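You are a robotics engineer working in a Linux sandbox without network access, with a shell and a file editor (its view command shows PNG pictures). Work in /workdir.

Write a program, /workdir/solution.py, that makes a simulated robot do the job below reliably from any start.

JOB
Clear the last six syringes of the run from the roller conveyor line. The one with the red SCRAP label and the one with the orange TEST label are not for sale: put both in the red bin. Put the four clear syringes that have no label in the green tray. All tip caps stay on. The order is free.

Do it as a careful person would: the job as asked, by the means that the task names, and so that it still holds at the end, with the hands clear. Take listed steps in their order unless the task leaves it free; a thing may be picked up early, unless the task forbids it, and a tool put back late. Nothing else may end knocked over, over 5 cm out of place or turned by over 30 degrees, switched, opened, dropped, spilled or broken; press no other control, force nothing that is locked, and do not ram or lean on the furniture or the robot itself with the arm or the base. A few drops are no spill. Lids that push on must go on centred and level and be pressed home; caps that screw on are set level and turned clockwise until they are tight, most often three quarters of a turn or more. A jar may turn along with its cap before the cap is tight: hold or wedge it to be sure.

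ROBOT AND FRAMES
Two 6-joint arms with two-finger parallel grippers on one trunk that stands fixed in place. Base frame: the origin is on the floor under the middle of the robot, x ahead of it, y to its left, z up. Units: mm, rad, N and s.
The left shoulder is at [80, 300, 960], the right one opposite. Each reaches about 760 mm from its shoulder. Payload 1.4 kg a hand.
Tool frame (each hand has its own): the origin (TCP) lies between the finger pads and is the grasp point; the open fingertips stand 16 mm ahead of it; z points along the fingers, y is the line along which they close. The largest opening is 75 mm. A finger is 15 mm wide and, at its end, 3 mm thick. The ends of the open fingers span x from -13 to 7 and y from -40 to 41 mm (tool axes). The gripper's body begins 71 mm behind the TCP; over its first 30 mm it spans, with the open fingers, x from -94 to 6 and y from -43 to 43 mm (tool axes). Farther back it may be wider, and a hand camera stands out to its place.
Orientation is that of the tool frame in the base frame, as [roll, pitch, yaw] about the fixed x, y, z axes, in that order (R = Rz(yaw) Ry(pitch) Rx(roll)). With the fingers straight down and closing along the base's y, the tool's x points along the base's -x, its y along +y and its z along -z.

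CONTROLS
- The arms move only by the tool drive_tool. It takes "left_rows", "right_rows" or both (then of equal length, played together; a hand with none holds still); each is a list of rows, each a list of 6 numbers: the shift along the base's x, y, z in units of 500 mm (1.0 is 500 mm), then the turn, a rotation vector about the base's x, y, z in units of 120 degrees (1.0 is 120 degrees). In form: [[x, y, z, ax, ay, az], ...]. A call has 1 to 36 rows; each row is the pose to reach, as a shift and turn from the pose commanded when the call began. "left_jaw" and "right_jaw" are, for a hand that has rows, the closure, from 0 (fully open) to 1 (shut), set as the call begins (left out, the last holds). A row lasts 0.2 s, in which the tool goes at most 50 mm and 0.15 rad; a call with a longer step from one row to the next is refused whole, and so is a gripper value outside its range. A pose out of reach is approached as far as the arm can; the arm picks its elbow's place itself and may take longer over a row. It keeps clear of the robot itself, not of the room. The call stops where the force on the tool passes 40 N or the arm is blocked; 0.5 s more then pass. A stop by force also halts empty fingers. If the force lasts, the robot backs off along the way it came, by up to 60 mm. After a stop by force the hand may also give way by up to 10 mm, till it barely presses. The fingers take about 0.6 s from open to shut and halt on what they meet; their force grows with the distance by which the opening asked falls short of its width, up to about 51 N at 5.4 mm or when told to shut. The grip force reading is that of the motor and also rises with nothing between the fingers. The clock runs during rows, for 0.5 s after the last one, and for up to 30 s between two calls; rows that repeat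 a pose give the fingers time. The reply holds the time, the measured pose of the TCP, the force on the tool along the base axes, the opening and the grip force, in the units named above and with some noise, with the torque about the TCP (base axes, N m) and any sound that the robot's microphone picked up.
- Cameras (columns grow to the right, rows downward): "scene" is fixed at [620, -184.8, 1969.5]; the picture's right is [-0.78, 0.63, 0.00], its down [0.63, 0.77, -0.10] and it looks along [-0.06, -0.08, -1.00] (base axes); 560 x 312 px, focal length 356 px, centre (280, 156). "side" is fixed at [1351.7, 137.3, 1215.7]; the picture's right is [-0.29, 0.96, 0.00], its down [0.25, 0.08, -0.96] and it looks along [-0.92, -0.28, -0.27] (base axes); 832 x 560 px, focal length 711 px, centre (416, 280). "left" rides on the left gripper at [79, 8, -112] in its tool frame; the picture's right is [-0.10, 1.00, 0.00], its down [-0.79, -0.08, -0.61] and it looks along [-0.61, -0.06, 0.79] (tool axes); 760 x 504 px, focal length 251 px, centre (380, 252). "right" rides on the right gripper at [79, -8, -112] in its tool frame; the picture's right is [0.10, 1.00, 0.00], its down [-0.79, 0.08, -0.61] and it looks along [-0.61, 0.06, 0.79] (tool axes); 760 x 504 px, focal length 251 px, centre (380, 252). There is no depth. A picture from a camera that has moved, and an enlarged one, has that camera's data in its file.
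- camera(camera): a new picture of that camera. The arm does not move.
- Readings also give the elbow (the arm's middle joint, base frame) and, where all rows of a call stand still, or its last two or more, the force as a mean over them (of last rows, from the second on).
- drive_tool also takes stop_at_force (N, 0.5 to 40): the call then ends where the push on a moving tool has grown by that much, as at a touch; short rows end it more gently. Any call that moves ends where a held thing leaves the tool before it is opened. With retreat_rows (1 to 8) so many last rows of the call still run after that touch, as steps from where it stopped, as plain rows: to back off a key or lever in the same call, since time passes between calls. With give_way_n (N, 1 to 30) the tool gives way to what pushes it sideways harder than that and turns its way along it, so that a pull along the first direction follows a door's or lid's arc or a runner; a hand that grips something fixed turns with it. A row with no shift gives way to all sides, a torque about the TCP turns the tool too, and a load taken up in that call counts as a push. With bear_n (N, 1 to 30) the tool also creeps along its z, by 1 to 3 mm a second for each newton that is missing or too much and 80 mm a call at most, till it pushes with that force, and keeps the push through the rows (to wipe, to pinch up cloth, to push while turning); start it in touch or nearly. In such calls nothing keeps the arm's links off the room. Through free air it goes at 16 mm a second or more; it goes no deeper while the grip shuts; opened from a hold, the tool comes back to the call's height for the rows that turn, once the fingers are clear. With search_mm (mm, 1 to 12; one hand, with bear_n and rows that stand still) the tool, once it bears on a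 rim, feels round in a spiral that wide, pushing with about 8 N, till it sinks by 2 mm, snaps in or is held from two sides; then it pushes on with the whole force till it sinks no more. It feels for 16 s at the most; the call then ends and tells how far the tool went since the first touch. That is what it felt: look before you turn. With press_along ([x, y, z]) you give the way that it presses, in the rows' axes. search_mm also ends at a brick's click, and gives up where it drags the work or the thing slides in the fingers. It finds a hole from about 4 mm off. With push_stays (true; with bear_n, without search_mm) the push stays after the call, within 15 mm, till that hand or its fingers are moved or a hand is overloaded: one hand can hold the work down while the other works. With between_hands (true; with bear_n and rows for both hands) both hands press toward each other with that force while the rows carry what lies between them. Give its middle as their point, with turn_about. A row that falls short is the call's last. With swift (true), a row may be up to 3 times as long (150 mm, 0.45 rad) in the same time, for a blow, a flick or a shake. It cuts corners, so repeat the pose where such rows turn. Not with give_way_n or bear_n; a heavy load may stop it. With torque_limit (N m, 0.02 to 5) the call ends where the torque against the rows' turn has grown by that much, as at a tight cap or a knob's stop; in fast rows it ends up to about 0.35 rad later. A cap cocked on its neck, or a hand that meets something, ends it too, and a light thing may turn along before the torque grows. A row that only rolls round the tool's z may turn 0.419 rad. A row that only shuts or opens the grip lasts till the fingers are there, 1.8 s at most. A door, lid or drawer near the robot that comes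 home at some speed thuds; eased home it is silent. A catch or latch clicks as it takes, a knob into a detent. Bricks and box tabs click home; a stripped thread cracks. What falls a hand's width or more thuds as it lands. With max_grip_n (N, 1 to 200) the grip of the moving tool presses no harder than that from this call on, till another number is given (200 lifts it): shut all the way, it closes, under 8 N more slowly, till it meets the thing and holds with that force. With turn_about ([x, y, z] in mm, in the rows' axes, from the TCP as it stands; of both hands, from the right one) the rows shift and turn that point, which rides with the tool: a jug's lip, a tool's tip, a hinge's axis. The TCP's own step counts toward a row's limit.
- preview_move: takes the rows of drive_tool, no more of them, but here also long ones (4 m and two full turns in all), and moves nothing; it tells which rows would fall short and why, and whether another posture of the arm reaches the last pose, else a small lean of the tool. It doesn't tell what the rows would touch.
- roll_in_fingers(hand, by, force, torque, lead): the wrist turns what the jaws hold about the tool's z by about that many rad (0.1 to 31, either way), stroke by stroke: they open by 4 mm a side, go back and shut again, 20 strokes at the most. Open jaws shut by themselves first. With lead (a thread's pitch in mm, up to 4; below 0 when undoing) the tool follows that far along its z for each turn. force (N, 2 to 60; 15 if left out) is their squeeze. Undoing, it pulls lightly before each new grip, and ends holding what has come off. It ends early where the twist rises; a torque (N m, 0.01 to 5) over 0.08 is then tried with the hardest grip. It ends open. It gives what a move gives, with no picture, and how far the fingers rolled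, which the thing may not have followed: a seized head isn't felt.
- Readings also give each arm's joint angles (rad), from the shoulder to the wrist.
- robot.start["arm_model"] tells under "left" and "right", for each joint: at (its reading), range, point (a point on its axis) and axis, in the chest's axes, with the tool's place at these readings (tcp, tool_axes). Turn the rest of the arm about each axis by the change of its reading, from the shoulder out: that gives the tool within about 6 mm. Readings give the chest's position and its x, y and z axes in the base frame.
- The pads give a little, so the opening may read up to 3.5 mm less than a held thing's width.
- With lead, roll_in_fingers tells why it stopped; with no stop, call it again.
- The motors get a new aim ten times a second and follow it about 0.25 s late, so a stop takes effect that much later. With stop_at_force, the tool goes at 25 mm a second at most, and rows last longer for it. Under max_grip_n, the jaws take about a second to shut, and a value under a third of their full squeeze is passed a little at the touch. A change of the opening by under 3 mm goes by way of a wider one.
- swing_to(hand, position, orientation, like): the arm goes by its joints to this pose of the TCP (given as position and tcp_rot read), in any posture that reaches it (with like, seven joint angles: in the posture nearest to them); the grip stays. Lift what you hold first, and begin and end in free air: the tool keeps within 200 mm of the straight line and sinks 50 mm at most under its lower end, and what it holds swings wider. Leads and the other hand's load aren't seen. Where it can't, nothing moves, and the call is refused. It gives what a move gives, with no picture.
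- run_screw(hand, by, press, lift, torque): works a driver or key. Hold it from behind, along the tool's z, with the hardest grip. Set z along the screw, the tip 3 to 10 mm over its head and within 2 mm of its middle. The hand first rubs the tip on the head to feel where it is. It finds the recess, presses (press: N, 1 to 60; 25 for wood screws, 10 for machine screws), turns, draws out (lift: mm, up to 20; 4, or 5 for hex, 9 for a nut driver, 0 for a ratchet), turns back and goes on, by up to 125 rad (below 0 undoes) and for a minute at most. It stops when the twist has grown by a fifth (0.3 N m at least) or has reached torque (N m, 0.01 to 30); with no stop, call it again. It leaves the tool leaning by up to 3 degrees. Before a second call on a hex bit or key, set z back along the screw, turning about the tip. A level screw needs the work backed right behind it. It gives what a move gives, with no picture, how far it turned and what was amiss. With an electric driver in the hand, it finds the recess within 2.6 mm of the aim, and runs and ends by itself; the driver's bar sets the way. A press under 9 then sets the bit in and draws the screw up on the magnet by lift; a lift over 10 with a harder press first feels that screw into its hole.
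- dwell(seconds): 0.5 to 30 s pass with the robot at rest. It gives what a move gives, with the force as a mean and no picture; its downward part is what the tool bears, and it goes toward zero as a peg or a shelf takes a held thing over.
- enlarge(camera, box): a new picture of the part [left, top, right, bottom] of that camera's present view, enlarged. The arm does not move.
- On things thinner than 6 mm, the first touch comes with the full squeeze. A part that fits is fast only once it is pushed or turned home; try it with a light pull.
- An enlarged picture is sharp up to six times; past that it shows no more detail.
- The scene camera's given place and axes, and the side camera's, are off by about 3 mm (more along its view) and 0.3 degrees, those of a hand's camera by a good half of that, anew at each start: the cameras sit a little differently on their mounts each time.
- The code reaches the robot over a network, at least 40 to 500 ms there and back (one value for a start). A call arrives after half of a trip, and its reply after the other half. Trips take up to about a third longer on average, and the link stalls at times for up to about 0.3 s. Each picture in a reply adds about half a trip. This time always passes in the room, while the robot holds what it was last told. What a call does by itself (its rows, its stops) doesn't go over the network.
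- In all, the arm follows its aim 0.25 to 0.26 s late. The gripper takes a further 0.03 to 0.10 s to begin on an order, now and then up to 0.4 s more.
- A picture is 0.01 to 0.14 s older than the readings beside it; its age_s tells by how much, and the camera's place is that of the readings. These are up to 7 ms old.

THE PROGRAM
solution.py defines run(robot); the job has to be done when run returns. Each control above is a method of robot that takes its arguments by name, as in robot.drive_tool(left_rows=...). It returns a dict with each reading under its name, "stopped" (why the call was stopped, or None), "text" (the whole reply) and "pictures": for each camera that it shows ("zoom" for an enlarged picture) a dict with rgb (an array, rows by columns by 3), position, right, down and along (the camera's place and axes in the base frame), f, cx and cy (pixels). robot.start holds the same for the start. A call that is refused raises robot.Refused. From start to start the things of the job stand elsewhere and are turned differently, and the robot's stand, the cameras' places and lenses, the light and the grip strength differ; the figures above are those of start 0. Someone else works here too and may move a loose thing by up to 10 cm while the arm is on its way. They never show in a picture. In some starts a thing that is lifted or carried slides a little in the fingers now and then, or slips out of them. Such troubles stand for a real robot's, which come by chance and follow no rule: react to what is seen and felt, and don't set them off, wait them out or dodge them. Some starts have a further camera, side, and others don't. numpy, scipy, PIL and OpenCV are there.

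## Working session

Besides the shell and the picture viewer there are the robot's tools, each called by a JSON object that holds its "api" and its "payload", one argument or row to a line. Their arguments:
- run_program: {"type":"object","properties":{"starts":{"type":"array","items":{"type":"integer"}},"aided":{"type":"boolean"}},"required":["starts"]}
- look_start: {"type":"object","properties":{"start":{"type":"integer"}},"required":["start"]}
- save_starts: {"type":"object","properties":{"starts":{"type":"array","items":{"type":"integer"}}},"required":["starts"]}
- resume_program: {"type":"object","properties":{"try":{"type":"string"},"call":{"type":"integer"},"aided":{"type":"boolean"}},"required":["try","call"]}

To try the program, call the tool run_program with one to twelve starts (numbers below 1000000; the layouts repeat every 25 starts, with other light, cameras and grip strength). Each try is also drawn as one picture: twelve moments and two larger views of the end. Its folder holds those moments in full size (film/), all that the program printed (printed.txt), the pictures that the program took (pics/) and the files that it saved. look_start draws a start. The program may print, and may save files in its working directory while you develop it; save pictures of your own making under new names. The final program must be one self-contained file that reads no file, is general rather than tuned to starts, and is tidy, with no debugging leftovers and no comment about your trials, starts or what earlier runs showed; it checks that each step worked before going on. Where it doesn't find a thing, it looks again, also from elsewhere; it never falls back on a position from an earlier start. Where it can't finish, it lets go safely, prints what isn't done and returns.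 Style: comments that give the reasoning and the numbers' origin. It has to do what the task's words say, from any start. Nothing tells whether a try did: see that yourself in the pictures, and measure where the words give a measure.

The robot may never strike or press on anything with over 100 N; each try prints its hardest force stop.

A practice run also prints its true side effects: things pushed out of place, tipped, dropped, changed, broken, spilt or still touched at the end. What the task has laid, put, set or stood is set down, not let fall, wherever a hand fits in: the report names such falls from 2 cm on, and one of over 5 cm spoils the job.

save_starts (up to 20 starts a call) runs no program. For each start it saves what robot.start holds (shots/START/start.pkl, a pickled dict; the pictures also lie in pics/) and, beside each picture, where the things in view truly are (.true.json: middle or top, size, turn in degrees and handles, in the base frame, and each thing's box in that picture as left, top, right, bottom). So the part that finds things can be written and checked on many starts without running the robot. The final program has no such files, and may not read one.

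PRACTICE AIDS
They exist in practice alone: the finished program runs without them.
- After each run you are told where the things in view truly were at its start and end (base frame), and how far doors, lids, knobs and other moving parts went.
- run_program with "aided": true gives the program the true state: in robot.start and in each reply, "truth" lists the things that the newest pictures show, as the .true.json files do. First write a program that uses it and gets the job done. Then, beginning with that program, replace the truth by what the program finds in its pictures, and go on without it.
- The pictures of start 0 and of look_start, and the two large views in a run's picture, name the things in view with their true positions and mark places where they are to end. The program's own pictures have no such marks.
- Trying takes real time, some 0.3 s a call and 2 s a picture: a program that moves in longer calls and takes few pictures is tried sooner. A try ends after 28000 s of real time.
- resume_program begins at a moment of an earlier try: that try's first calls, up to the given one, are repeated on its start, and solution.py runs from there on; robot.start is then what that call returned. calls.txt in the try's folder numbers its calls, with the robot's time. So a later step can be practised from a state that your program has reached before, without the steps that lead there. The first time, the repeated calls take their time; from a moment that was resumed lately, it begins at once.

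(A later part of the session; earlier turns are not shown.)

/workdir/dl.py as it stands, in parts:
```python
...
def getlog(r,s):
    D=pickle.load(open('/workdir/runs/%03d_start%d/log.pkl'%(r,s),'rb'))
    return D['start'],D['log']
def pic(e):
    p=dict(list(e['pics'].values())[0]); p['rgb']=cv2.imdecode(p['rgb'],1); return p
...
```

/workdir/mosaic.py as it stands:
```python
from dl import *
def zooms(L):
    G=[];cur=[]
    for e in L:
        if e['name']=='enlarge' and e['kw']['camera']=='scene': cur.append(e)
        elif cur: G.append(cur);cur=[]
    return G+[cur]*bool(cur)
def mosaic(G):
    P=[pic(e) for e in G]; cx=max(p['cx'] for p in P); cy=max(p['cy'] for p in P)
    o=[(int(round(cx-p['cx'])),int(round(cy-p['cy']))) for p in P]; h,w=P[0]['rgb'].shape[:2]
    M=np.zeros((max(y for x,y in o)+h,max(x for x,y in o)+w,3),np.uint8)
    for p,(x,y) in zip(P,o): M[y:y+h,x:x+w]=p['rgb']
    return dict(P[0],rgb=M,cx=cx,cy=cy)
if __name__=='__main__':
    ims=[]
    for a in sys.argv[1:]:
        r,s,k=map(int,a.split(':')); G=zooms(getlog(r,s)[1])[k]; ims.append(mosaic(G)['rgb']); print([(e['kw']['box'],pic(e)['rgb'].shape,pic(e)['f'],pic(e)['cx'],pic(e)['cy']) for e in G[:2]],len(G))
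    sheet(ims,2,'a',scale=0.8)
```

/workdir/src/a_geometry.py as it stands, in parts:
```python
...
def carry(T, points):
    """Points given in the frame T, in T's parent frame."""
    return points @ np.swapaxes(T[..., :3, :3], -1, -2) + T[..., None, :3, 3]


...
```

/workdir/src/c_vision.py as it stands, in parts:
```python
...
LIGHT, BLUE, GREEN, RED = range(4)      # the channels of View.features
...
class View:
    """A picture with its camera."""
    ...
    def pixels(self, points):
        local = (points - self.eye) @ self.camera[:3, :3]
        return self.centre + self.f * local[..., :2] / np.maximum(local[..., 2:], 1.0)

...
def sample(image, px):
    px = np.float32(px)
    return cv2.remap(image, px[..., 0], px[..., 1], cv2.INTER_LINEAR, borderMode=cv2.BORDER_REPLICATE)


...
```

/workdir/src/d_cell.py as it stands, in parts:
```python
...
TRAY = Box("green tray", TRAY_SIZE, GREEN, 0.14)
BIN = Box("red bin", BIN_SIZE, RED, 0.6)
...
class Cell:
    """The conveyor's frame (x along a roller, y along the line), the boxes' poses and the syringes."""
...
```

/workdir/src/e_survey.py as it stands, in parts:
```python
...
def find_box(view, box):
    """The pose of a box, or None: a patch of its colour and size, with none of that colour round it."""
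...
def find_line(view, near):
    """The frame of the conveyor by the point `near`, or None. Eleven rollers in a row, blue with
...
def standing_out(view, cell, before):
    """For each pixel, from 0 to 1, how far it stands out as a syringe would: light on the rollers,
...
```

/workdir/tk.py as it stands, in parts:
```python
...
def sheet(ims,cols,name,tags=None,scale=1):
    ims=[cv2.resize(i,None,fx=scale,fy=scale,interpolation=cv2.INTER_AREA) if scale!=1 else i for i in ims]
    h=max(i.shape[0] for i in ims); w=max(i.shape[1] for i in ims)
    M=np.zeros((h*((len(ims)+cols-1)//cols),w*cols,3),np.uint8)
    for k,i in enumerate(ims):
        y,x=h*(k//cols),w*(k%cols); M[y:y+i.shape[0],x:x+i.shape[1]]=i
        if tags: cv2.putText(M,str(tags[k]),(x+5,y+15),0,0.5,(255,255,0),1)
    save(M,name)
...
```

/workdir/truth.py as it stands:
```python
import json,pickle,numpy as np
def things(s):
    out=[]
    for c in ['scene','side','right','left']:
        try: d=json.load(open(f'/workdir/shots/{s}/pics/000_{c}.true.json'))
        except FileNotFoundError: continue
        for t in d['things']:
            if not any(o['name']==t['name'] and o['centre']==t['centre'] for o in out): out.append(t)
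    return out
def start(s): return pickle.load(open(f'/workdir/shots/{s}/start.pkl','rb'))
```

```bash
cd /workdir; grep -v -e spot -e find_box -e find_line runs/012_start30/notes.txt | cut -c1-130 | head -220
```

```text
  0.0  fit 0 find_mount 0.82 0.61 [-0.1 -0.3 -0.6] [0. 0. 0.]
  3.7 survey 6 [(613.0, -351.0, 173), (640.0, -178.0, 0)]
  3.7 --- [ 529. -558.  890.] False
 13.8  fit 1 sight* 0.90 0.49 [-6.3 -1.7 -1.3] [-0.5 -0.9 -2.7]
 13.8  fit 2 sight_syringe* 0.81 0.23 [-0.   0.4  0. ] [0. 0. 0.]
 13.8 label False 0.0
 13.8 grasp [-62. -45.  -0.] 7.0 38.0
 16.3  fit 3 sight* 0.84 0.29 [-0.2  0.2 -0.1] [-0.2  0.  -0. ]
 16.3  fit 4 sight_syringe* 0.83 0.21 [ 0. -0.  0.] [0. 0. 0.]
 19.0 pressed [ 0.4 -1.   1.6]
 21.4 shut 16.9 [ 0.3 -2.1  0.7]
 23.2 release 8 [0.  0.  7.5] [ -4. -47.  -0.] 119.0
 28.4  fit 5 sight* 0.91 0.56 [ 3.3  4.5 -2.6] [2.5 1.1 0.5]
 28.4 release 8 [0.  0.  7.4] [ -4. -47.  -0.] 113.0
 31.2  fit 6 sight* 0.94 0.82 [-0.8  0.8 -0. ] [-0.1  0.4  0.2]
 31.2 release 8 [0.  0.  7.3] [ -4. -47.  -0.] 112.0
 32.5 down [-0.1  0.5 -1.5]
 33.5 down [0.1 0.  1.8]
 34.7 down [ 0.6  0.2 -0.4]
 36.5 opened 24.8
 42.2 survey 6 [(613.0, -351.0, 173), (640.0, -178.0, 0)]
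 42.2 --- [ 465. -555.  890.] True
 50.8  fit 7 sight* 0.86 0.40 [ 0.2 -0.7 -0. ] [ 0.4  0.3 -0. ]
 50.8  fit 8 sight_syringe* 0.71 0.21 [0.  3.3 0. ] [0. 0. 0.]
 50.8 label True 0.64
 50.8 grasp [-58. -38.  -0.] 5.0 82.0
 53.1  fit 9 sight* 0.87 0.48 [-0.3 -0.4  0.1] [-0.1  0.1 -0.1]
 53.1  fit 10 sight_syringe* 0.76 0.21 [-0.1 -0.   0. ] [0. 0. 0.]
 55.9 pressed [0.2 0.  1.1]
 58.7 shut 16.9 [ 0.  -1.3  0.2]
 60.3 release 7 [0.  0.  4.5] [-14. -39. -18.] 64.0
 67.2  fit 11 sight* 0.91 0.26 [ 2.2  8.4 -2.2] [1.2 2.2 0.5]
 67.2 release 8 [0.  0.  4.5] [-14. -39. -24.] 60.0
 70.6  fit 12 sight* 0.94 0.82 [ 2.3 -3.7  0.3] [ 0.5  0.2 -0.5]
 70.6 release 7 [0.  0.  4.5] [-14. -39. -24.] 59.0
 71.9 down [-0.4  0.4  0.9]
 73.1 down [0.7 0.2 1.3]
 74.3 down [-1.8  0.1 -4.2]
 75.5 down [ 1.5 -0.6  0.7]
 76.8 down [0.4 0.4 0. ]
 78.0 down [-0.1 -0.9  0.2]
 79.2 down [0.5 1.1 1.3]
 80.8 opened 25.0
 87.6 survey 6 [(613.0, -351.0, 173), (640.0, -178.0, 0)]
 87.6 --- [ 402. -559.  890.] False
 95.6  fit 13 sight* 0.89 0.43 [0.2 2.5 0.3] [ 0.1  0.2 -0.2]
 95.6  fit 14 sight_syringe* 0.76 0.62 [0.1 2.1 0. ] [0. 0. 0.]
 95.6 label False 0.0
 95.6 grasp [-53. -30.  -0.] 3.0 108.0
 97.9  fit 15 sight* 0.84 0.36 [0.9 1.  0. ] [0.  0.1 0.3]
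 97.9  fit 16 sight_syringe* 0.75 0.23 [-0.1  0.6  0. ] [0. 0. 0.]
100.6 pressed [-0.3 -0.7  1.1]
103.0 shut 16.6 [-0.  -0.6  0.9]
104.7 release 9 [0.  0.  7.7] [  0. -31.   0.] 45.0
111.4  fit 17 sight* 0.93 0.70 [-0.8  0.2  0.6] [-0.5  0.2 -0.6]
111.4 release 9 [0.  0.  7.6] [  0. -31.   0.] 45.0
114.2  fit 18 sight* 0.87 0.62 [-0.4 -0.5  0.1] [-0.  -0.2 -0.2]
114.2 release 7 [0.  0.  5.7] [  0. -30.   0.] 45.0
115.7 down [-0.6  1.1 -1.9]
116.7 down [ 1.4 -0.4  5.7]
117.9 down [ 0.5 -0.5 -1.6]
119.7 opened 24.7
125.6 survey 6 [(613.0, -351.0, 173), (640.0, -178.0, 0)]
125.6 --- [ 338. -554.  890.] False
133.6  fit 19 sight* 0.81 0.41 [-0.6  1.   0.2] [-0.2  0.1 -0.4]
133.6  fit 20 sight_syringe* 0.73 0.27 [-0.  -3.5  0. ] [0. 0. 0.]
133.6 label False 0.0
133.6 grasp [-47. -30.  -0.] 3.0 125.0
136.0  fit 21 sight* 0.81 0.46 [0.2 0.7 0. ] [ 0.1 -0.1  0.1]
136.0  fit 22 sight_syringe* 0.77 0.28 [-0.  -0.5  0. ] [0. 0. 0.]
138.7 pressed [1.  0.4 1. ]
141.1 shut 16.8 [ 0.7 -0.   0.1]
142.7 release 10 [0.  0.  8.3] [ -0. -31.  -0.] 46.0
150.0  fit 23 sight* 0.88 0.48 [ 0.2 -0.2 -0.3] [0.2 0.  0.2]
150.0 release 10 [0.  0.  8.1] [ -0. -30.  -0.] 43.0
152.9  fit 24 sight* 0.83 0.58 [-0.3  0.   0.1] [-0.1 -0.1 -0.2]
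152.9 release 9 [0.  0.  8.1] [ -0. -31.  -0.] 47.0
154.2 down [ 1.4 -0.1  0.7]
155.4 down [ 4.7 -1.   8.4]
155.4 TROUBLE something is in the way of the syringe
164.4 survey 3 [(613.0, -351.0, 173), (640.0, -178.0, 0)]
164.4 release 11 [0.  0.  9.7] [  3. -31.  -0.] 46.0
174.3  fit 25 sight* 0.83 0.40 [-0.   0.7 -0.1] [0.  0.3 0.2]
174.3 release 11 [0.  0.  9.4] [  3. -30.  -0.] 38.0
177.0  fit 26 sight* 0.79 0.53 [-0.1 -0.3 -0.1] [ 0.1 -0.1 -0.2]
177.0 release 13 [0.  0.  8.6] [  3. -28.   6.] 35.0
178.5 down [ 1.   0.6 -2.3]
179.5 down [-0.5  0.5 -0.6]
180.5 down [-0.1  0.   2.5]
182.3 opened 24.7
188.8 survey 6 [(613.0, -351.0, 173), (640.0, -178.0, 0)]
188.8 --- [ 661. -373.  874.] False
196.2  fit 27 sight* 0.75 0.38 [ 2.4 -4.1 -0.4] [ 0.3 -0.   0.2]
196.2  fit 28 sight_syringe* 0.52 0.04 [-7.1  0.7  5.6] [-0.  -0.4 -0.2]
196.2 TROUBLE a syringe is not where it was
204.7 survey 6 [(613.0, -351.0, 173), (640.0, -178.0, 0)]
204.7 --- [ 275. -558.  890.] False
212.6  fit 29 sight* 0.88 0.39 [-0.   1.5  0.3] [ 0.3 -0.  -0.1]
212.6  fit 30 sight_syringe* 0.73 0.27 [-0.  -1.2  0. ] [0. 0. 0.]
212.6 label False 0.0
212.6 grasp [-40. -30.  -0.] 3.0 137.0
215.0  fit 31 sight* 0.86 0.39 [-0.4 -0.5  0.1] [-0.3 -0.   0. ]
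215.0  fit 32 sight_syringe* 0.78 0.24 [0.  0.2 0. ] [0. 0. 0.]
217.4 pressed [ 0.6 -1.9  1.2]
220.1 shut 17.0 [ 0.4 -3.7  0.3]
221.7 release 13 [ 0.  0. 12.] [  2. -34.   6.] 55.0
229.6  fit 33 sight* 0.80 0.33 [-2.2  3.9  0.1] [-0.4 -0.1 -0.1]
229.6 release 13 [ 0.   0.  12.1] [  2. -34.   6.] 59.0
232.5  fit 34 sight* 0.78 0.50 [ 0.7 -0.5  0.7] [-0.3 -0.3  0. ]
232.5 release 13 [ 0.   0.  12.4] [  3. -34.   6.] 60.0
233.8 down [ 3.9 -0.4  6.4]
235.2 down [ 5.3 -0.5  7.6]
235.2 TROUBLE something is in the way of the syringe
245.1 survey 3 [(613.0, -351.0, 173), (640.0, -178.0, 0)]
245.1 release 13 [ 0.   0.  12.4] [  3. -34.   6.] 60.0
255.4  fit 35 sight* 0.84 0.37 [-1.5  0.8 -0.9] [0.2 0.3 0. ]
255.4 release 17 [ 0.  0. 13.] [  2. -31. -12.] 38.0
258.3  fit 36 sight* 0.69 0.46 [ 1.  -2.5  1.4] [-0.   0.4 -0.4]
258.3 release 17 [ 0.   0.  13.1] [  4. -29.  -6.] 34.0
260.9  fit 37 sight* 0.73 0.44 [-0.4  2.7 -0.4] [-0.   0.   0.2]
260.9 release 15 [ 0.  0. 13.] [  3. -29.  -6.] 36.0
262.2 down [3.5 0.8 2.1]
263.4 down [ 5.5 -1.  11.5]
263.4 TROUBLE something is in the way of the syringe
275.4  fit 38 sight* 0.86 0.33 [ 0.8 -3.1 -0.2] [0.2 0.1 0.1]
276.9 down [ 2.2 -1.2 -2.7]
277.9 down [-0.4  0.4  0.8]
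279.1 down [-0.7  0.1 -0.5]
280.3 down [ 0.7 -0.3  0.2]
282.1 opened 24.8
289.1 survey 5 [(613.0, -351.0, 173), (640.0, -178.0, 0)]
293.4 survey 5 [(613.0, -351.0, 173), (640.0, -178.0, 0)]
298.2  fit 39 overviews* 1.00 1.00 [ 0.6 -0.5 -0.6] [ 0.5  2.4 -0.4]
298.2 survey 6 [(613.0, -351.0, 173), (640.0, -178.0, 0)]
298.2 --- [ 661. -373.  874.] False
303.6  fit 40 sight* 0.83 0.44 [ 3.  -4.3 -1. ] [ 0.5 -0.2  0.2]
303.6  fit 41 sight_syringe* 0.55 0.04 [-7.5  0.7  5. ] [ 0.   0.3 -0.3]
303.6 TROUBLE a syringe is not where it was
312.0 survey 6 [(613.0, -351.0, 173), (640.0, -178.0, 0)]
312.0 --- [ 275. -558.  890.] False
320.1  fit 42 sight* 0.88 0.31 [-0.4  0.9  0.1] [-0.  -0.  -0.1]
320.1  fit 43 sight_syringe* 0.75 0.28 [-0.  -0.8  0. ] [0. 0. 0.]
320.1 label False 0.0
320.1 grasp [-40. -30.  -0.] 3.0 137.0
322.4  fit 44 sight* 0.84 0.36 [-0.5 -0.4  0.1] [-0.1 -0.  -0. ]
322.4  fit 45 sight_syringe* 0.79 0.24 [-0.   0.3  0. ] [0. 0. 0.]
325.2 pressed [ 0.2 -1.   1. ]
327.6 shut 16.8 [ 0.8 -2.1  0.8]
329.2 release 11 [0.  0.  9.2] [  3. -31.   6.] 41.0
336.9  fit 46 sight* 0.84 0.35 [-2.6  3.7  0.3] [-0.4 -0.1  0. ]
336.9 release 11 [0.  0.  8.9] [  3. -30.   6.] 37.0
339.6  fit 47 sight* 0.77 0.53 [-0.4 -0.4 -0.1] [-0.1 -0.2 -0.3]
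339.6 release 11 [0.  0.  9.2] [  3. -31.   6.] 46.0
341.1 down [0.4 0.9 3.2]
342.3 down [ 4.6 -0.1  8.3]
342.3 TROUBLE something is in the way of the syringe
352.2  fit 48 sight* 0.90 0.50 [ 0.4  3.5 -0. ] [ 0.1 -0.2  0.2]
353.7 down [-0.2  0.2  0.2]
354.9 down [ 0.2 -0.3 -3.2]
355.9 down [ 0.5 -0.4 -0.6]
357.1 down [ 0.8  0.2 -0.3]
358.9 opened 24.8
365.8 survey 6 [(614.0, -351.0, 173), (640.0, -178.0, 0)]
365.8 --- [ 211. -556.  890.] True
374.0  fit 49 sight* 0.87 0.40 [ 0.4 -1.   0.2] [-0.3 -0.1  0.2]
374.0  fit 50 sight_syringe* 0.75 0.55 [0.1 2.1 0. ] [0. 0. 0.]
374.0 label True 0.27
374.0 grasp [-31. -38.  -0.] 5.0 96.0
376.2  fit 51 sight* 0.93 0.52 [-0.2 -0.8 -0.3] [ 0.3 -0.   0.1]
376.2  fit 52 sight_syringe* 0.75 0.22 [-0.  -0.2  0. ] [0. 0. 0.]
378.7 pressed [0.1 0.3 1.6]
381.4 shut 17.1 [ 0.2 -2.4  1.2]
383.0 release 15 [0.  0.  4.5] [-24. -39. -12.] 51.0
391.7  fit 53 sight* 0.92 0.73 [-0.5  1.3 -0.9] [ 0.3 -0.7  0.2]
391.7 release 13 [0.  0.  4.5] [-24. -39. -12.] 54.0
394.4  fit 54 sight* 0.93 0.77 [-0.2 -0.1  0.2] [ 0.2  0.  -0. ]
394.4 release 13 [0.  0.  4.5] [-24. -39. -12.] 53.0
395.9 down [0.6 0.6 5.8]
397.1 down [-0.8  0.1 -7.4]
398.1 down [0.8 0.5 1.7]
399.3 down [-1.6 -0.5  0. ]
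400.7 down [1.4 1.  4.4]
401.9 down [-0.3 -0.2 -3. ]
402.9 down [1.1 0.6 1.1]
404.7 opened 24.6
412.6 survey 5 [(614.0, -351.0, 173), (640.0, -178.0, 0)]
417.2 survey 5 [(614.0, -351.0, 173), (640.0, -178.0, 0)]
421.8  fit 55 overviews* 0.50 0.00 [ 0.9  1.1 -0. ] [ 1.3 -0.5  1.9]
421.8 survey 6 [(614.0, -351.0, 173), (640.0, -178.0, 0)]
421.8 --- [ 662. -374.  874.] False
427.3  fit 56 sight* 0.77 0.41 [ 2.9 -3.3 -0. ] [0.5 0.3 0.2]
427.3  fit 57 sight_syringe* 0.51 0.04 [-9.8  1.   4.4] [ 0.1  1.3 -0.2]
427.3 TROUBLE a syringe is not where it was
436.0 survey 6 [(614.0, -351.0, 173), (640.0, -178.0, 0)]
436.0 --- [ 104. -512.  901.] False
442.4  fit 58 sight* 0.87 0.38 [0.2 7.3 6.5] [ 1.9  2.5 -0.5]
442.4  fit 59 sight_syringe* 0.44 0.26 [ 9.2 -5.1 -1.9] [0.  0.3 0.5]
442.4 TROUBLE a syringe is not where it was
449.1 survey 5 [(614.0, -351.0, 173), (640.0, -178.0, 0)]
453.5 survey 5 [(614.0, -351.0, 173), (640.0, -178.0, 0)]
458.0  fit 60 overviews* 0.00 0.00 [0. 0. 0.] [0. 0. 0.]
458.0 survey 6 [(614.0, -351.0, 173), (640.0, -178.0, 0)]
458.0 --- [ 588. -353.  874.] False
462.9  fit 61 sight* 0.84 0.49 [-2.   2.1 -0.2] [-0.5 -0.1 -0.3]
462.9  fit 62 sight_syringe* 0.67 0.11 [ 16.4 -15.1   2.7] [-0.2 -1.9  1.1]
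462.9 label False 0.0
462.9 grasp [  1. -39.   0.] 27.0 113.0
465.1  fit 63 sight* 0.83 0.62 [-0.5 -0.2 -0. ] [0.1 0.1 0.2]
465.1  fit 64 sight_syringe* 0.81 0.19 [ 3.5 -0.7  0.5] [0.1 0.8 0.1]
467.6 pressed [ 2.8 -0.5  5.7]
469.6 shut 15.9 [ 4.2 -1.2  5.6]
471.2 TROUBLE the syringe sits askew in the fingers
473.8  fit 65 sight* 0.93 0.41 [ 3.   0.  -8.7] [ 2.2 -0.1 -0.3]
475.3 down [-0.4  1.3 -0.9]
476.5 down [0.2 1.4 1.1]
477.7 down [ 0.8 -1.6  0.2]
478.9 down [-0.9  0.9 -3.3]
480.1 down [ 0.3 -0.3  2.4]
481.3 down [-0.2 -0.2 -0.3]
482.5 down [-0.8  0.3 -0.7]
```

```bash
cd /workdir; cat fits.py calls.py dl.py dv.py; cat tk.py | head -60; nproc
```

```text
import sys,glob,cv2
from tk import *
ims=[]
for a in sys.argv[1:]:
    r,s,ks=a.split(':'); d='/workdir/runs/%03d_start%s'%(int(r),s)
    ims+=[cv2.imread(d+'/fit%03d.jpg'%int(k))[...,::-1] for k in ks.split(',')]
sheet(ims,2,'a',scale=0.85)
from dl import *
r,s,a,b=map(int,sys.argv[1:5]); st,L=getlog(r,s)
for e in L[a-1:b]:
    if e['name']=='drive_tool':
        T=rd(e); print(e['n'],'%.1f'%e['time'],len(e['kw']['right_rows']),'rows',{k:round(v,2) for k,v in e['kw'].items() if k=='right_jaw'},np.round(e['right_position'],1),'w',e['right_width'],'g',e['right_finger_force'],'F',e['right_ft_force'],e['stopped'] or '', e['text'][e['text'].find('heard'):] if 'heard' in e['text'] else '', 'REACH' if 'out of reach' in e['text'] else '')
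    elif e['name']=='camera': print(e['n'],e['kw'])
from dv import *
def getlog(r,s):
    D=pickle.load(open('/workdir/runs/%03d_start%d/log.pkl'%(r,s),'rb'))
    return D['start'],D['log']
def pic(e):
    p=dict(list(e['pics'].values())[0]); p['rgb']=cv2.imdecode(p['rgb'],1); return p
def rd(e): return pose(Rotation.from_euler('xyz',e['right_tcp_rot']).as_matrix(),e['right_position'])
import glob,pickle,time,sys
exec(''.join(open(f).read() for f in sorted(glob.glob('/workdir/src/[a-g]_*.py'))))
from tk import sheet,save,lastrun,load
import truth as TR
def draw(view,edges,k=2,crop=None):
    im=cv2.resize(view.rgb,None,fx=k,fy=k,interpolation=cv2.INTER_CUBIC)
    if edges is not None:
        R=responses(view,edges,2)[:,1:4].max(1)
        for p,n,r,rd in zip((view.pixels(edges.points)+.5)*k-.5,edges.normals,R,edges.ridge):
            cv2.circle(im,tuple(np.int32(np.round(p))),1,((0,255,0) if not rd else (0,255,255)) if r>.25 else (255,0,255),-1)
    return im if crop is None else im[crop[1]*k:crop[3]*k,crop[0]*k:crop[2]*k]
def true_world(T):
    W={'syr':[]}
    ch=[t for t in T if t['name']=='roller chain'][0]; ax=-np.array(ch['axis']); ax=unit(ax); h=np.arctan2(ax[1],ax[0])+np.pi/2
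    for t in T:
        if t['name'].endswith('syringe'):
            hh=np.radians(t['yaw'])+np.pi/2; hh=hh if np.cos(hh-h)>0 else hh+np.pi
            W['syr'].append((level(*t['centre'],hh)@level(9.5,0,0,0),t['name']))
        if t['name']=='syringe tray': W['tray']=level(*t['centre'][:2],TABLE_Z,np.radians(t['yaw']+90))
        if t['name']=='reject bin': W['bin']=level(*t['centre'][:2],TABLE_Z,np.radians(t['yaw']+90))
    L=level(*ch['centre'][:2],ROLLER_Z,h)
    ys=np.array([place_in(L,S[:3,3])[1] for S,_ in W['syr']]); ph=np.angle(np.exp(2j*np.pi*ys/PITCH).sum())/2/np.pi*PITCH
    W['line']=L@level(0,ph+PITCH/2,0,0)
    for i,(S,n) in enumerate(W['syr']):
        l=place_in(W['line'],S[:3,3]); W['syr'][i]=(W['line']@level(l[0],(np.round(l[1]/PITCH-.5)+.5)*PITCH,VALLEY_Z-ROLLER_Z,0),n)
    return W
def note(*a): pass
import numpy as np, cv2, json, pickle
from PIL import Image
def proj(p,X):
    d=np.asarray(X,float)-p['position']; z=d@p['along']
    return np.stack([p['cx']+p['f']*(d@p['right'])/z, p['cy']+p['f']*(d@p['down'])/z],-1)
def ray(p,u,v):
    return np.asarray(p['along'])+np.multiply.outer((np.asarray(u)-p['cx'])/p['f'],p['right'])+np.multiply.outer((np.asarray(v)-p['cy'])/p['f'],p['down'])
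def hit(p,u,v,z):
    d=ray(p,u,v); return p['position']+d*((z-p['position'][2])/d[...,2])[...,None]
def ortho(p,c,z,w,h,res,yaw=0):
    a=np.array([np.cos(yaw),np.sin(yaw),0]); b=np.array([np.sin(yaw),-np.cos(yaw),0])
    U,V=np.meshgrid(np.arange(-w/2,w/2,res),np.arange(-h/2,h/2,res))
    X=np.array([c[0],c[1],z])+U[...,None]*a+V[...,None]*b
    q=(proj(p,X)-0.5).astype(np.float32)
    return cv2.remap(p['rgb'],q[...,0],q[...,1],cv2.INTER_CUBIC)
def load(path):
    p=json.load(open(path+'.json'))
    p={k:(np.array(v) if isinstance(v,list) else v) for k,v in p.items()}
    p['rgb']=np.array(Image.open(path+'.png').convert('RGB')); return p
def grid(im,w,h,res,step=10):
    im=im.copy()
    for x in np.arange(-(w//2//step)*step,w/2,step):
        u=int(round((x+w/2)/res)); cv2.line(im,(u,0),(u,8 if x%50 else 20),(255,255,0),1)
        if x%20==0: cv2.putText(im,str(int(x)),(u-8,32),0,0.35,(255,255,0))
    for y in np.arange(-(h//2//step)*step,h/2,step):
        v=int(round((y+h/2)/res)); cv2.line(im,(0,v),(8 if y%50 else 20,v),(255,255,0),1)
        cv2.putText(im,str(int(y)),(22,v+4),0,0.35,(255,255,0))
    return im
def save(im,name): Image.fromarray(im).save('/workdir/view/'+name+'.png')
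import glob
def lastrun(n=1): return sorted(glob.glob('/workdir/runs/*'))[-n]
def sheet(ims,cols,name,tags=None,scale=1):
    ims=[cv2.resize(i,None,fx=scale,fy=scale,interpolation=cv2.INTER_AREA) if scale!=1 else i for i in ims]
    h=max(i.shape[0] for i in ims); w=max(i.shape[1] for i in ims)
    M=np.zeros((h*((len(ims)+cols-1)//cols),w*cols,3),np.uint8)
    for k,i in enumerate(ims):
        y,x=h*(k//cols),w*(k%cols); M[y:y+i.shape[0],x:x+i.shape[1]]=i
        if tags: cv2.putText(M,str(tags[k]),(x+5,y+15),0,0.5,(255,255,0),1)
    save(M,name)
def scat(x,y,c,xl,yl,w=250,h=200,title=''):
    im=np.full((h,w,3),255,np.uint8); X=lambda v:int((v-xl[0])/(xl[1]-xl[0])*(w-1)); Y=lambda v:int((yl[1]-v)/(yl[1]-yl[0])*(h-1))
    for k in np.linspace(*yl,9): cv2.line(im,(0,Y(k)),(w,Y(k)),(225,225,225))
    cv2.line(im,(X(0),0),(X(0),h),(120,120,120)); cv2.line(im,(0,Y(0)),(w,Y(0)),(120,120,120)); cv2.rectangle(im,(0,0),(w-1,h-1),(0,0,0))
    c=np.asarray(c,float); c=(c-c.min())/(np.ptp(c)+1e-9)
    for a,b,k in zip(x,y,c): cv2.circle(im,(X(a),Y(np.clip(b,*yl))),2,(int(255*k),0,int(255*(1-k))),-1)
    return cv2.putText(im,title,(3,12),0,.4,(0,0,0))
2
```

```bash
cd /workdir; python fits.py 12:30:24,27,28,37,47,62; ls runs/012_start30 | grep -v fit; ls runs/012_start30/film
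```

```text
calls.txt
film
film.png
log.pkl
notes.txt
pics
printed.txt
solution.py
00_0s.png
01_42s.png
02_88s.png
03_174s.png
04_245s.png
05_349s.png
06_436s.png
07_492s.png
08_533s.png
09_624s.png
10_683s.png
11_725s.png
```

View /workdir/view/a.png

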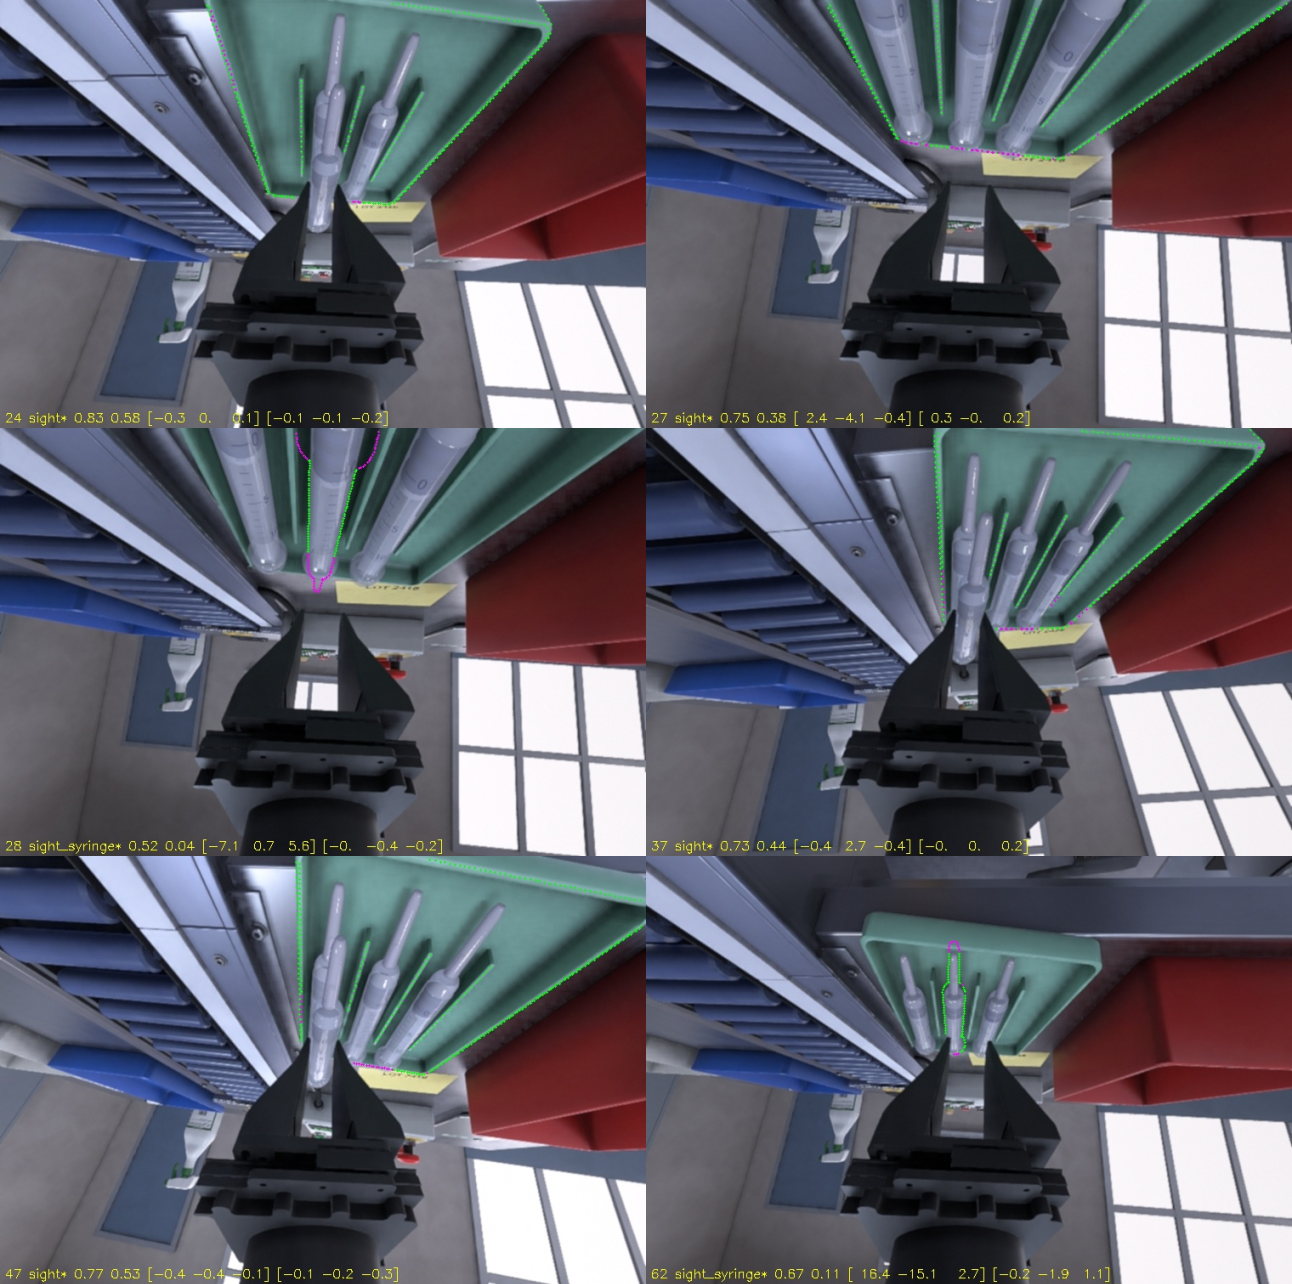

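```bash
cd /workdir; grep -e spot -e survey runs/012_start30/notes.txt | awk '$1>80 && $1<300' | cut -c1-130 | head -90; cat t_survey.py
```

```text
 87.6 spot [ 211. -545.  890.] 90 0.73 0.85 L0.53
 87.6 spot [ 275. -545.  890.] 90 0.71 0.83 L0.00
 87.6 spot [ 402. -545.  890.] 90 0.69 0.87 L0.00
 87.6 spot [ 338. -545.  890.] 90 0.69 0.71 L0.00
 87.6 spot [ 615. -332.  874.] 175 0.69 0.95 L0.00
 87.6 spot [ 641. -146.  874.] 180 0.53 0.71 L0.76
 87.6 spot [  86. -497.  901.] 175 0.45 0.53 L0.00
 87.6 spot [ 603. -404.  874.] -10 0.41 0.36 L0.00
 87.6 spot [ 591. -372.  874.] 175 0.35 0.00 L0.00
 87.6 survey 6 [(613.0, -351.0, 173), (640.0, -178.0, 0)]
125.6 spot [ 211. -545.  890.] 90 0.73 0.83 L0.52
125.6 spot [ 275. -545.  890.] 90 0.71 0.84 L0.00
125.6 spot [ 338. -545.  890.] 90 0.69 0.71 L0.00
125.6 spot [ 615. -332.  874.] 175 0.68 0.93 L0.00
125.6 spot [ 658. -368.  874.] 0 0.53 0.38 L0.00
125.6 spot [ 641. -146.  874.] 180 0.53 0.72 L0.76
125.6 spot [  86. -497.  901.] 175 0.45 0.57 L0.00
125.6 spot [ 603. -404.  874.] -10 0.43 0.36 L0.00
125.6 spot [ 527. -356.  874.] 170 0.34 0.21 L0.00
125.6 survey 6 [(613.0, -351.0, 173), (640.0, -178.0, 0)]
164.4 spot [ 615. -332.  874.] 175 0.69 0.94 L0.00
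164.4 spot [  97. -515.  901.] 0 0.65 0.30 L0.00
164.4 spot [ 658. -368.  874.] 0 0.54 0.51 L0.00
164.4 spot [ 641. -146.  874.] 180 0.53 0.71 L0.76
164.4 spot [  90. -562.  901.] -40 0.42 0.59 L0.00
164.4 spot [ 603. -404.  874.] -10 0.38 0.37 L0.00
164.4 spot [ 527. -362.  874.] 175 0.35 0.19 L0.00
164.4 spot [ 121. -529.  901.] 0 0.31 0.29 L0.00
164.4 survey 3 [(613.0, -351.0, 173), (640.0, -178.0, 0)]
188.8 spot [ 211. -545.  890.] 90 0.73 0.83 L0.53
188.8 spot [ 275. -545.  890.] 90 0.71 0.84 L0.00
188.8 spot [ 615. -332.  874.] 175 0.70 0.93 L0.00
188.8 spot [ 563. -398.  874.] -5 0.59 0.34 L0.00
188.8 spot [ 639. -146.  874.] 180 0.53 0.72 L0.76
188.8 spot [ 658. -368.  874.] 0 0.53 0.50 L0.00
188.8 spot [  86. -497.  901.] 175 0.45 0.56 L0.00
188.8 spot [ 694. -417.  871.] 170 0.35 0.35 L0.00
188.8 spot [ 527. -362.  874.] 175 0.34 0.19 L0.00
188.8 survey 6 [(613.0, -351.0, 173), (640.0, -178.0, 0)]
204.7 spot [ 211. -545.  890.] 90 0.73 0.82 L0.53
204.7 spot [ 275. -545.  890.] 90 0.71 0.84 L0.00
204.7 spot [ 615. -332.  874.] 175 0.69 0.94 L0.00
204.7 spot [ 563. -398.  874.] 175 0.59 0.34 L0.00
204.7 spot [ 601. -366.  874.] 175 0.53 0.94 L0.00
204.7 spot [ 641. -146.  874.] 180 0.53 0.71 L0.76
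204.7 spot [  86. -497.  901.] 175 0.45 0.55 L0.00
204.7 spot [ 694. -417.  871.] 170 0.35 0.33 L0.00
204.7 survey 6 [(613.0, -351.0, 173), (640.0, -178.0, 0)]
245.1 spot [ 615. -332.  874.] 175 0.71 0.93 L0.00
245.1 spot [ 563. -398.  874.] 175 0.60 0.31 L0.00
245.1 spot [ 658. -368.  874.] 0 0.53 0.51 L0.00
245.1 spot [ 641. -146.  874.] 180 0.53 0.72 L0.77
245.1 spot [ 527. -362.  874.] 175 0.36 0.21 L0.00
245.1 spot [ 694. -410.  874.] 0 0.35 0.21 L0.00
245.1 spot [ 275. -544.  890.] -90 0.32 0.53 L0.00
245.1 survey 3 [(613.0, -351.0, 173), (640.0, -178.0, 0)]
289.1 spot [ 211. -545.  890.] 90 0.73 0.82 L0.53
289.1 spot [ 615. -332.  874.] 175 0.71 0.93 L0.00
289.1 spot [ 275. -545.  890.] 90 0.70 0.77 L0.00
289.1 spot [ 563. -398.  874.] 175 0.59 0.29 L0.00
289.1 spot [ 641. -146.  874.] 180 0.53 0.71 L0.76
289.1 spot [ 658. -368.  874.] 0 0.53 0.51 L0.00
289.1 spot [  86. -497.  901.] 175 0.45 0.52 L0.00
289.1 spot [ 694. -404.  874.] 0 0.35 0.18 L0.00
289.1 spot [ 527. -362.  874.] 175 0.33 0.17 L0.00
289.1 survey 5 [(613.0, -351.0, 173), (640.0, -178.0, 0)]
293.4 spot [ 211. -545.  890.] 90 0.73 0.82 L0.52
293.4 spot [ 615. -332.  874.] 175 0.70 0.94 L0.00
293.4 spot [ 275. -545.  890.] 90 0.70 0.76 L0.00
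293.4 spot [ 563. -398.  874.] 175 0.60 0.31 L0.00
293.4 spot [ 641. -146.  874.] 180 0.53 0.71 L0.76
293.4 spot [ 658. -368.  874.] 0 0.53 0.51 L0.00
293.4 spot [ 154. -497.  901.] 180 0.37 0.47 L0.00
293.4 spot [ 694. -404.  874.] 0 0.35 0.17 L0.00
293.4 spot [ 527. -362.  874.] 175 0.34 0.20 L0.00
293.4 survey 5 [(613.0, -351.0, 173), (640.0, -178.0, 0)]
298.2 spot [ 596. -360.  874.] 175 0.67 0.92 L0.00
298.2 spot [ 594. -397.  874.] 170 0.64 0.85 L0.00
298.2 spot [ 607. -323.  874.] 175 0.61 0.93 L0.00
298.2 spot [ 619. -290.  874.] 170 0.37 0.33 L0.00
298.2 spot [ 613. -239.  874.] 175 0.37 0.33 L0.00
298.2 spot [ 708. -127.  874.] 15 0.36 0.57 L0.00
298.2 spot [ 613. -420.  874.] 175 0.30 0.89 L0.00
298.2 spot [ 759. -243.  871.] 180 0.30 0.67 L1.00
298.2 spot [ 734. -370.  871.] 0 0.27 0.49 L0.00
298.2 survey 6 [(613.0, -351.0, 173), (640.0, -178.0, 0)]
from mosaic import *
import dv
class Fake:
    "serves enlargements from the logged tiles, blurry elsewhere"
    def __init__(s,whole,G):
        s.w=whole; s.k=pic(G[0])['f']/whole['f']; s.im=cv2.resize(whole['rgb'],None,fx=s.k,fy=s.k,interpolation=cv2.INTER_CUBIC)
        for e in G:
            p=pic(e); x=int(round(whole['cx']*s.k-p['cx'])); y=int(round(whole['cy']*s.k-p['cy'])); R=s.im[y:y+312,x:x+560]
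            R[:]=np.clip(p['rgb']*(R.mean((0,1))/p['rgb'].mean((0,1))),0,255)[:R.shape[0],:R.shape[1]]
    def enlarge(s,camera,box):
        x0,y0,x1,y1=[int(round(v*s.k)) for v in box]
        return {'pictures':{'zoom':dict(s.w,rgb=s.im[y0:y1,x0:x1],f=s.w['f']*s.k,cx=s.w['cx']*s.k-x0,cy=s.w['cy']*s.k-y0)}}
ims=[]; foot=np.array([60,-300,919.])
for a in sys.argv[1:]:
    r,s=map(int,a.split(':')); st,L=getlog(r,s); before=None; cell=Cell(); W=true_world(TR.things(s%25))
    for G in zooms(L):
        e=L[G[0]['n']-2]; whole=pic(e); t=time.time()
        x,y=grid(np.arange(0,1000,50.),np.arange(-850,350,50.)); pts=np.c_[x,y,x*0+880]
        v=sharpened(Fake(whole,G),whole,pts)
        cell.boxes={b:find_box(v,b) for b in (TRAY,BIN)}
        if cell.line is None: cell.line=find_line(v,(cell.boxes[TRAY][:3,3]+foot)/2)
        line=cell.line
        l=place_in(W['line'],line[:3,3]); print(a,'line %.1f %.1f %.1f'%(l[0],(l[1]+PITCH/2)%PITCH-PITCH/2,np.degrees(wrap(2*(heading_of(line)-heading_of(W['line'])))/2)),[(T[:2,3]-W[k][:2,3]).round(1) for T,k in zip(cell.boxes.values(),('tray','bin'))])
        im=v.rgb.copy()
        found=[]
        for sc,rough in spot_syringes(v,cell,before,foot):
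            ways = [cell.resting(rough @ level(0, 0, 0, flip), v.eye) for flip in (0, np.pi)]
            F=[cell.fit_syringe(v,T,10) for T in ways]; k=int(F[1].support>F[0].support); T=cell.resting(F[k].move@ways[k],v.eye)
            d=min((place_in(S,T[:3,3]) for S,_ in W['syr']),key=np.linalg.norm)
            found+=syringe_solids(T); print('    %.2f'%sc,'(%.0f %.0f %.0f %.0f)'%(*T[:3,3],heading_of(T)/DEG),'sup %.2f %.2f weak %.2f %.2f L%.2f'%(F[0].support,F[1].support,F[0].weakest,F[1].weakest,label_share(v,T)),['%.2f'%fit_edges(v,lambda m:outlines(v,[(syringe_solids(m@W_),ANY,3.0)],3),twists([10*T[:3,0],6*T[:3,1]],[6*DEG*UP]),T[:3,3]).support for W_ in ways])
            for p in v.pixels(outlines(v,[(syringe_solids(T),0,1)],3).points): cv2.circle(im,tuple(np.int32(np.round(p))),0,(255,255,0) if F[k].support>.45 else (255,0,255),-1)
        print('   %.1fs'%(time.time()-t))
        ims+=[im[100:936,500:1150],cv2.cvtColor(np.uint8(standing_out(v,cell,before)*255),cv2.COLOR_GRAY2RGB)[100:936,500:1150]]*(before is not None)
        before=before or (v,found)
sheet(ims[:4],4,'a',scale=0.6)
```

```bash
cd /workdir; cat mosaic.py; cat > sv.py <<'EOF'
from dl import *
class Replay:
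    def __init__(s,G): s.G=list(G)
    def enlarge(s,camera,box):
        for e in s.G:
            if e['kw']['box']==box: return {'pictures':{'zoom':pic(e)}}
        raise KeyError
def scenes(L):
    "(time, whole picture, tiles)"
    for i,e in enumerate(L):
        if e['name']=='camera' and e['kw']['camera']=='scene':
            G=[]
            for f in L[i+1:]:
                if f['name']!='enlarge': break
                G.append(f)
            yield e,G
def sharp(e,G,zoom=3):
    picture=pic(e); size = np.array(picture["rgb"].shape[1::-1]); tile=size//zoom
    whole = dict(picture, rgb=cv2.resize(picture["rgb"], None, fx=zoom, fy=zoom), **{key: zoom * picture[key] for key in ("f", "cx", "cy")})
    for g in G:
        part=pic(g); corner=np.array(g['kw']['box'][:2])
        scale = whole["f"] / part["f"]
        left, top = np.array([whole["cx"] - scale * part["cx"], whole["cy"] - scale * part["cy"]]) - zoom * corner
        warp = np.array([[scale, 0, left + (scale - 1) / 2], [0, scale, top + (scale - 1) / 2]])
        rgb = cv2.warpAffine(part["rgb"], warp, tuple(map(int, zoom * tile)), borderMode=cv2.BORDER_REPLICATE)
        (x0, y0), (x1, y1) = np.int32([zoom * corner, zoom * (corner + tile)])
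        gain = whole["rgb"][y0:y1, x0:x1].mean((0, 1)) / rgb.mean((0, 1))
        whole["rgb"][y0:y1, x0:x1] = np.clip(rgb * gain, 0, 255)
    return View(whole)
FOOT=np.array([60,-300,919.])
def cell_of(v):
    c=Cell(); c.boxes={b:find_box(v,b) for b in (TRAY,BIN)}; c.line=find_line(v,(c.boxes[TRAY][:3,3]+FOOT)/2); return c
def topmap(v,img,T,w=260,h=220,z=875,res=0.6):
    x,y=np.meshgrid(np.arange(-w/2,w/2,res),np.arange(h/2,-h/2,-res)); P=carry(T,np.stack([x,y,x*0+z-T[2,3]],-1))
    return sample(img,v.pixels(P))
if __name__=='__main__':
    ims=[]
    for a in sys.argv[1:]:
        r,s,ks=a.split(':'); st,L=getlog(int(r),int(s)); S=list(scenes(L))
        for k in ks.split(','):
            v=sharp(*S[int(k)]); c=cell_of(v); T=c.boxes[TRAY]; print(S[int(k)][0]['time'],len(S[int(k)][1]))
            g=lambda im:cv2.cvtColor(np.uint8(np.clip(im,0,1)*255),cv2.COLOR_GRAY2RGB)
            ims+=[topmap(v,v.rgb,T),g(topmap(v,standing_out(v,c,None),T)),g(topmap(v,v.features,T)[...,GREEN]*2+.4)]
    sheet(ims,3,'a')
EOF
python sv.py 12:30:3,5 12:34:5
```

```text
from dl import *
def zooms(L):
    G=[];cur=[]
    for e in L:
        if e['name']=='enlarge' and e['kw']['camera']=='scene': cur.append(e)
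        elif cur: G.append(cur);cur=[]
    return G+[cur]*bool(cur)
def mosaic(G):
    P=[pic(e) for e in G]; cx=max(p['cx'] for p in P); cy=max(p['cy'] for p in P)
    o=[(int(round(cx-p['cx'])),int(round(cy-p['cy']))) for p in P]; h,w=P[0]['rgb'].shape[:2]
    M=np.zeros((max(y for x,y in o)+h,max(x for x,y in o)+w,3),np.uint8)
    for p,(x,y) in zip(P,o): M[y:y+h,x:x+w]=p['rgb']
    return dict(P[0],rgb=M,cx=cx,cy=cy)
if __name__=='__main__':
    ims=[]
    for a in sys.argv[1:]:
        r,s,k=map(int,a.split(':')); G=zooms(getlog(r,s)[1])[k]; ims.append(mosaic(G)['rgb']); print([(e['kw']['box'],pic(e)['rgb'].shape,pic(e)['f'],pic(e)['cx'],pic(e)['cy']) for e in G[:2]],len(G))
    sheet(ims,2,'a',scale=0.8)Traceback (most recent call last):
  File "/workdir/sv.py", line 41, in <module>
    v=sharp(*S[int(k)]); c=cell_of(v); T=c.boxes[TRAY]; print(S[int(k)][0]['time'],len(S[int(k)][1]))
                                                              ~~~~~~~~~~~~^^^^^^^^
KeyError: 'time'
```

View /workdir/view/a.png

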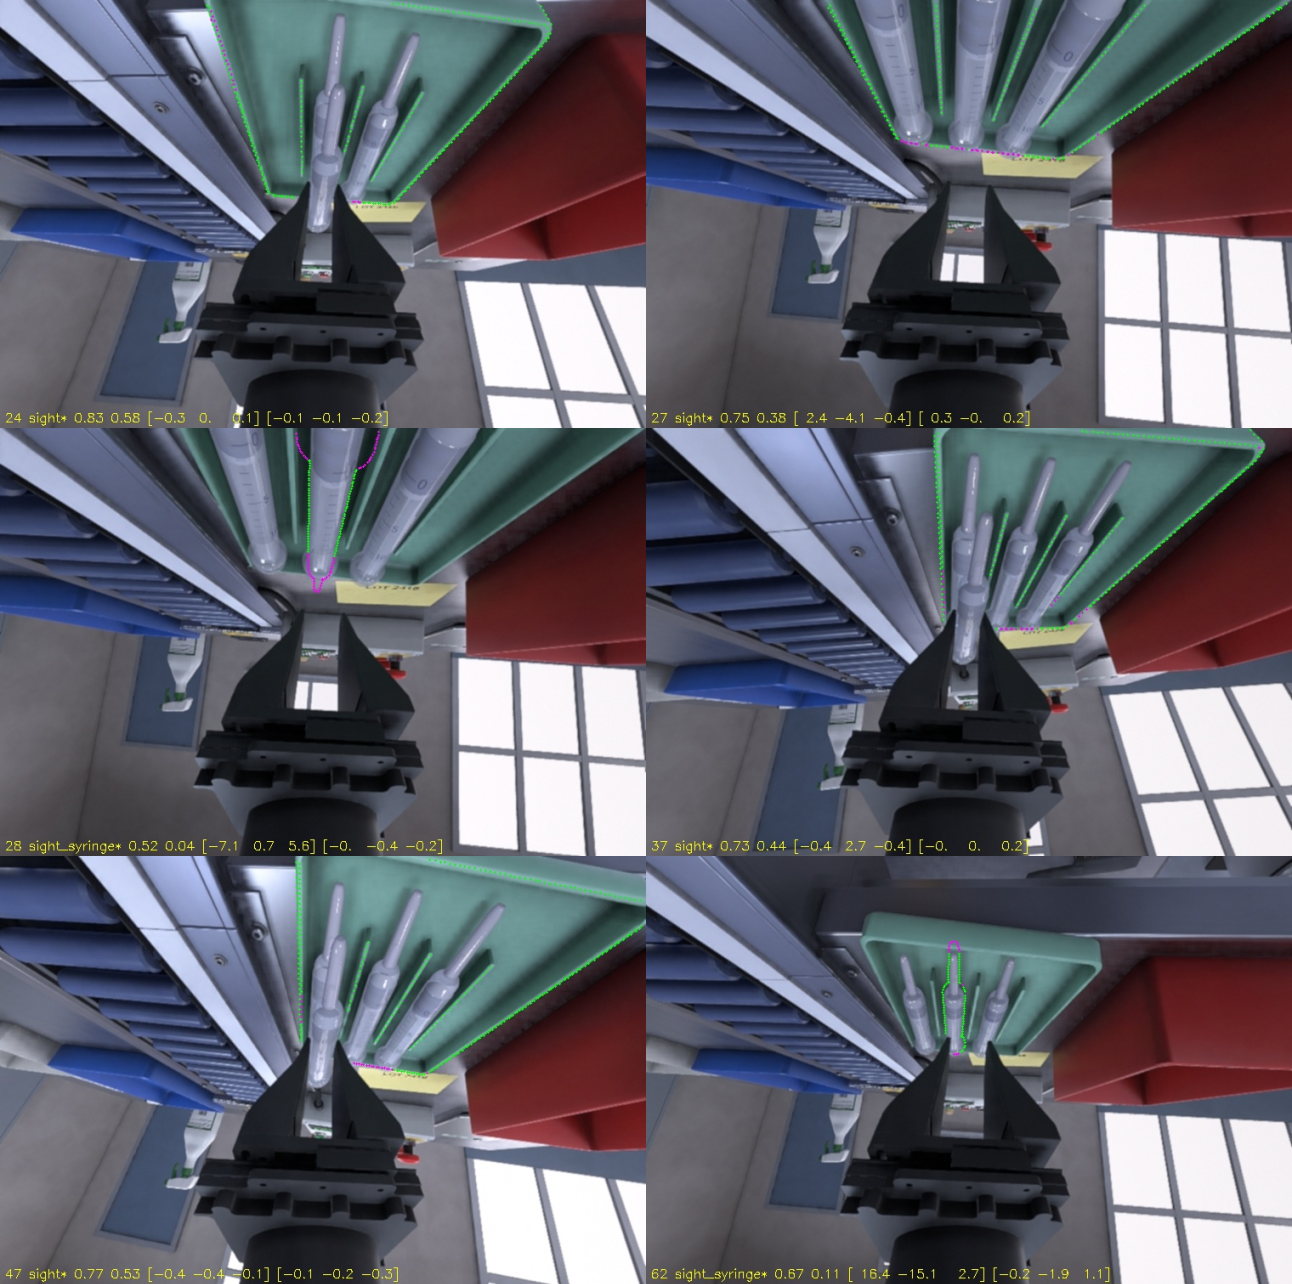

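```bash
cd /workdir; sed -i "s/print(S\[int(k)\]\[0\]\['time'\],len/print(S[int(k)][0]['n'],len/" sv.py; python sv.py 12:30:3,5 12:34:5
```

```text
96 6
143 6
154 6
```

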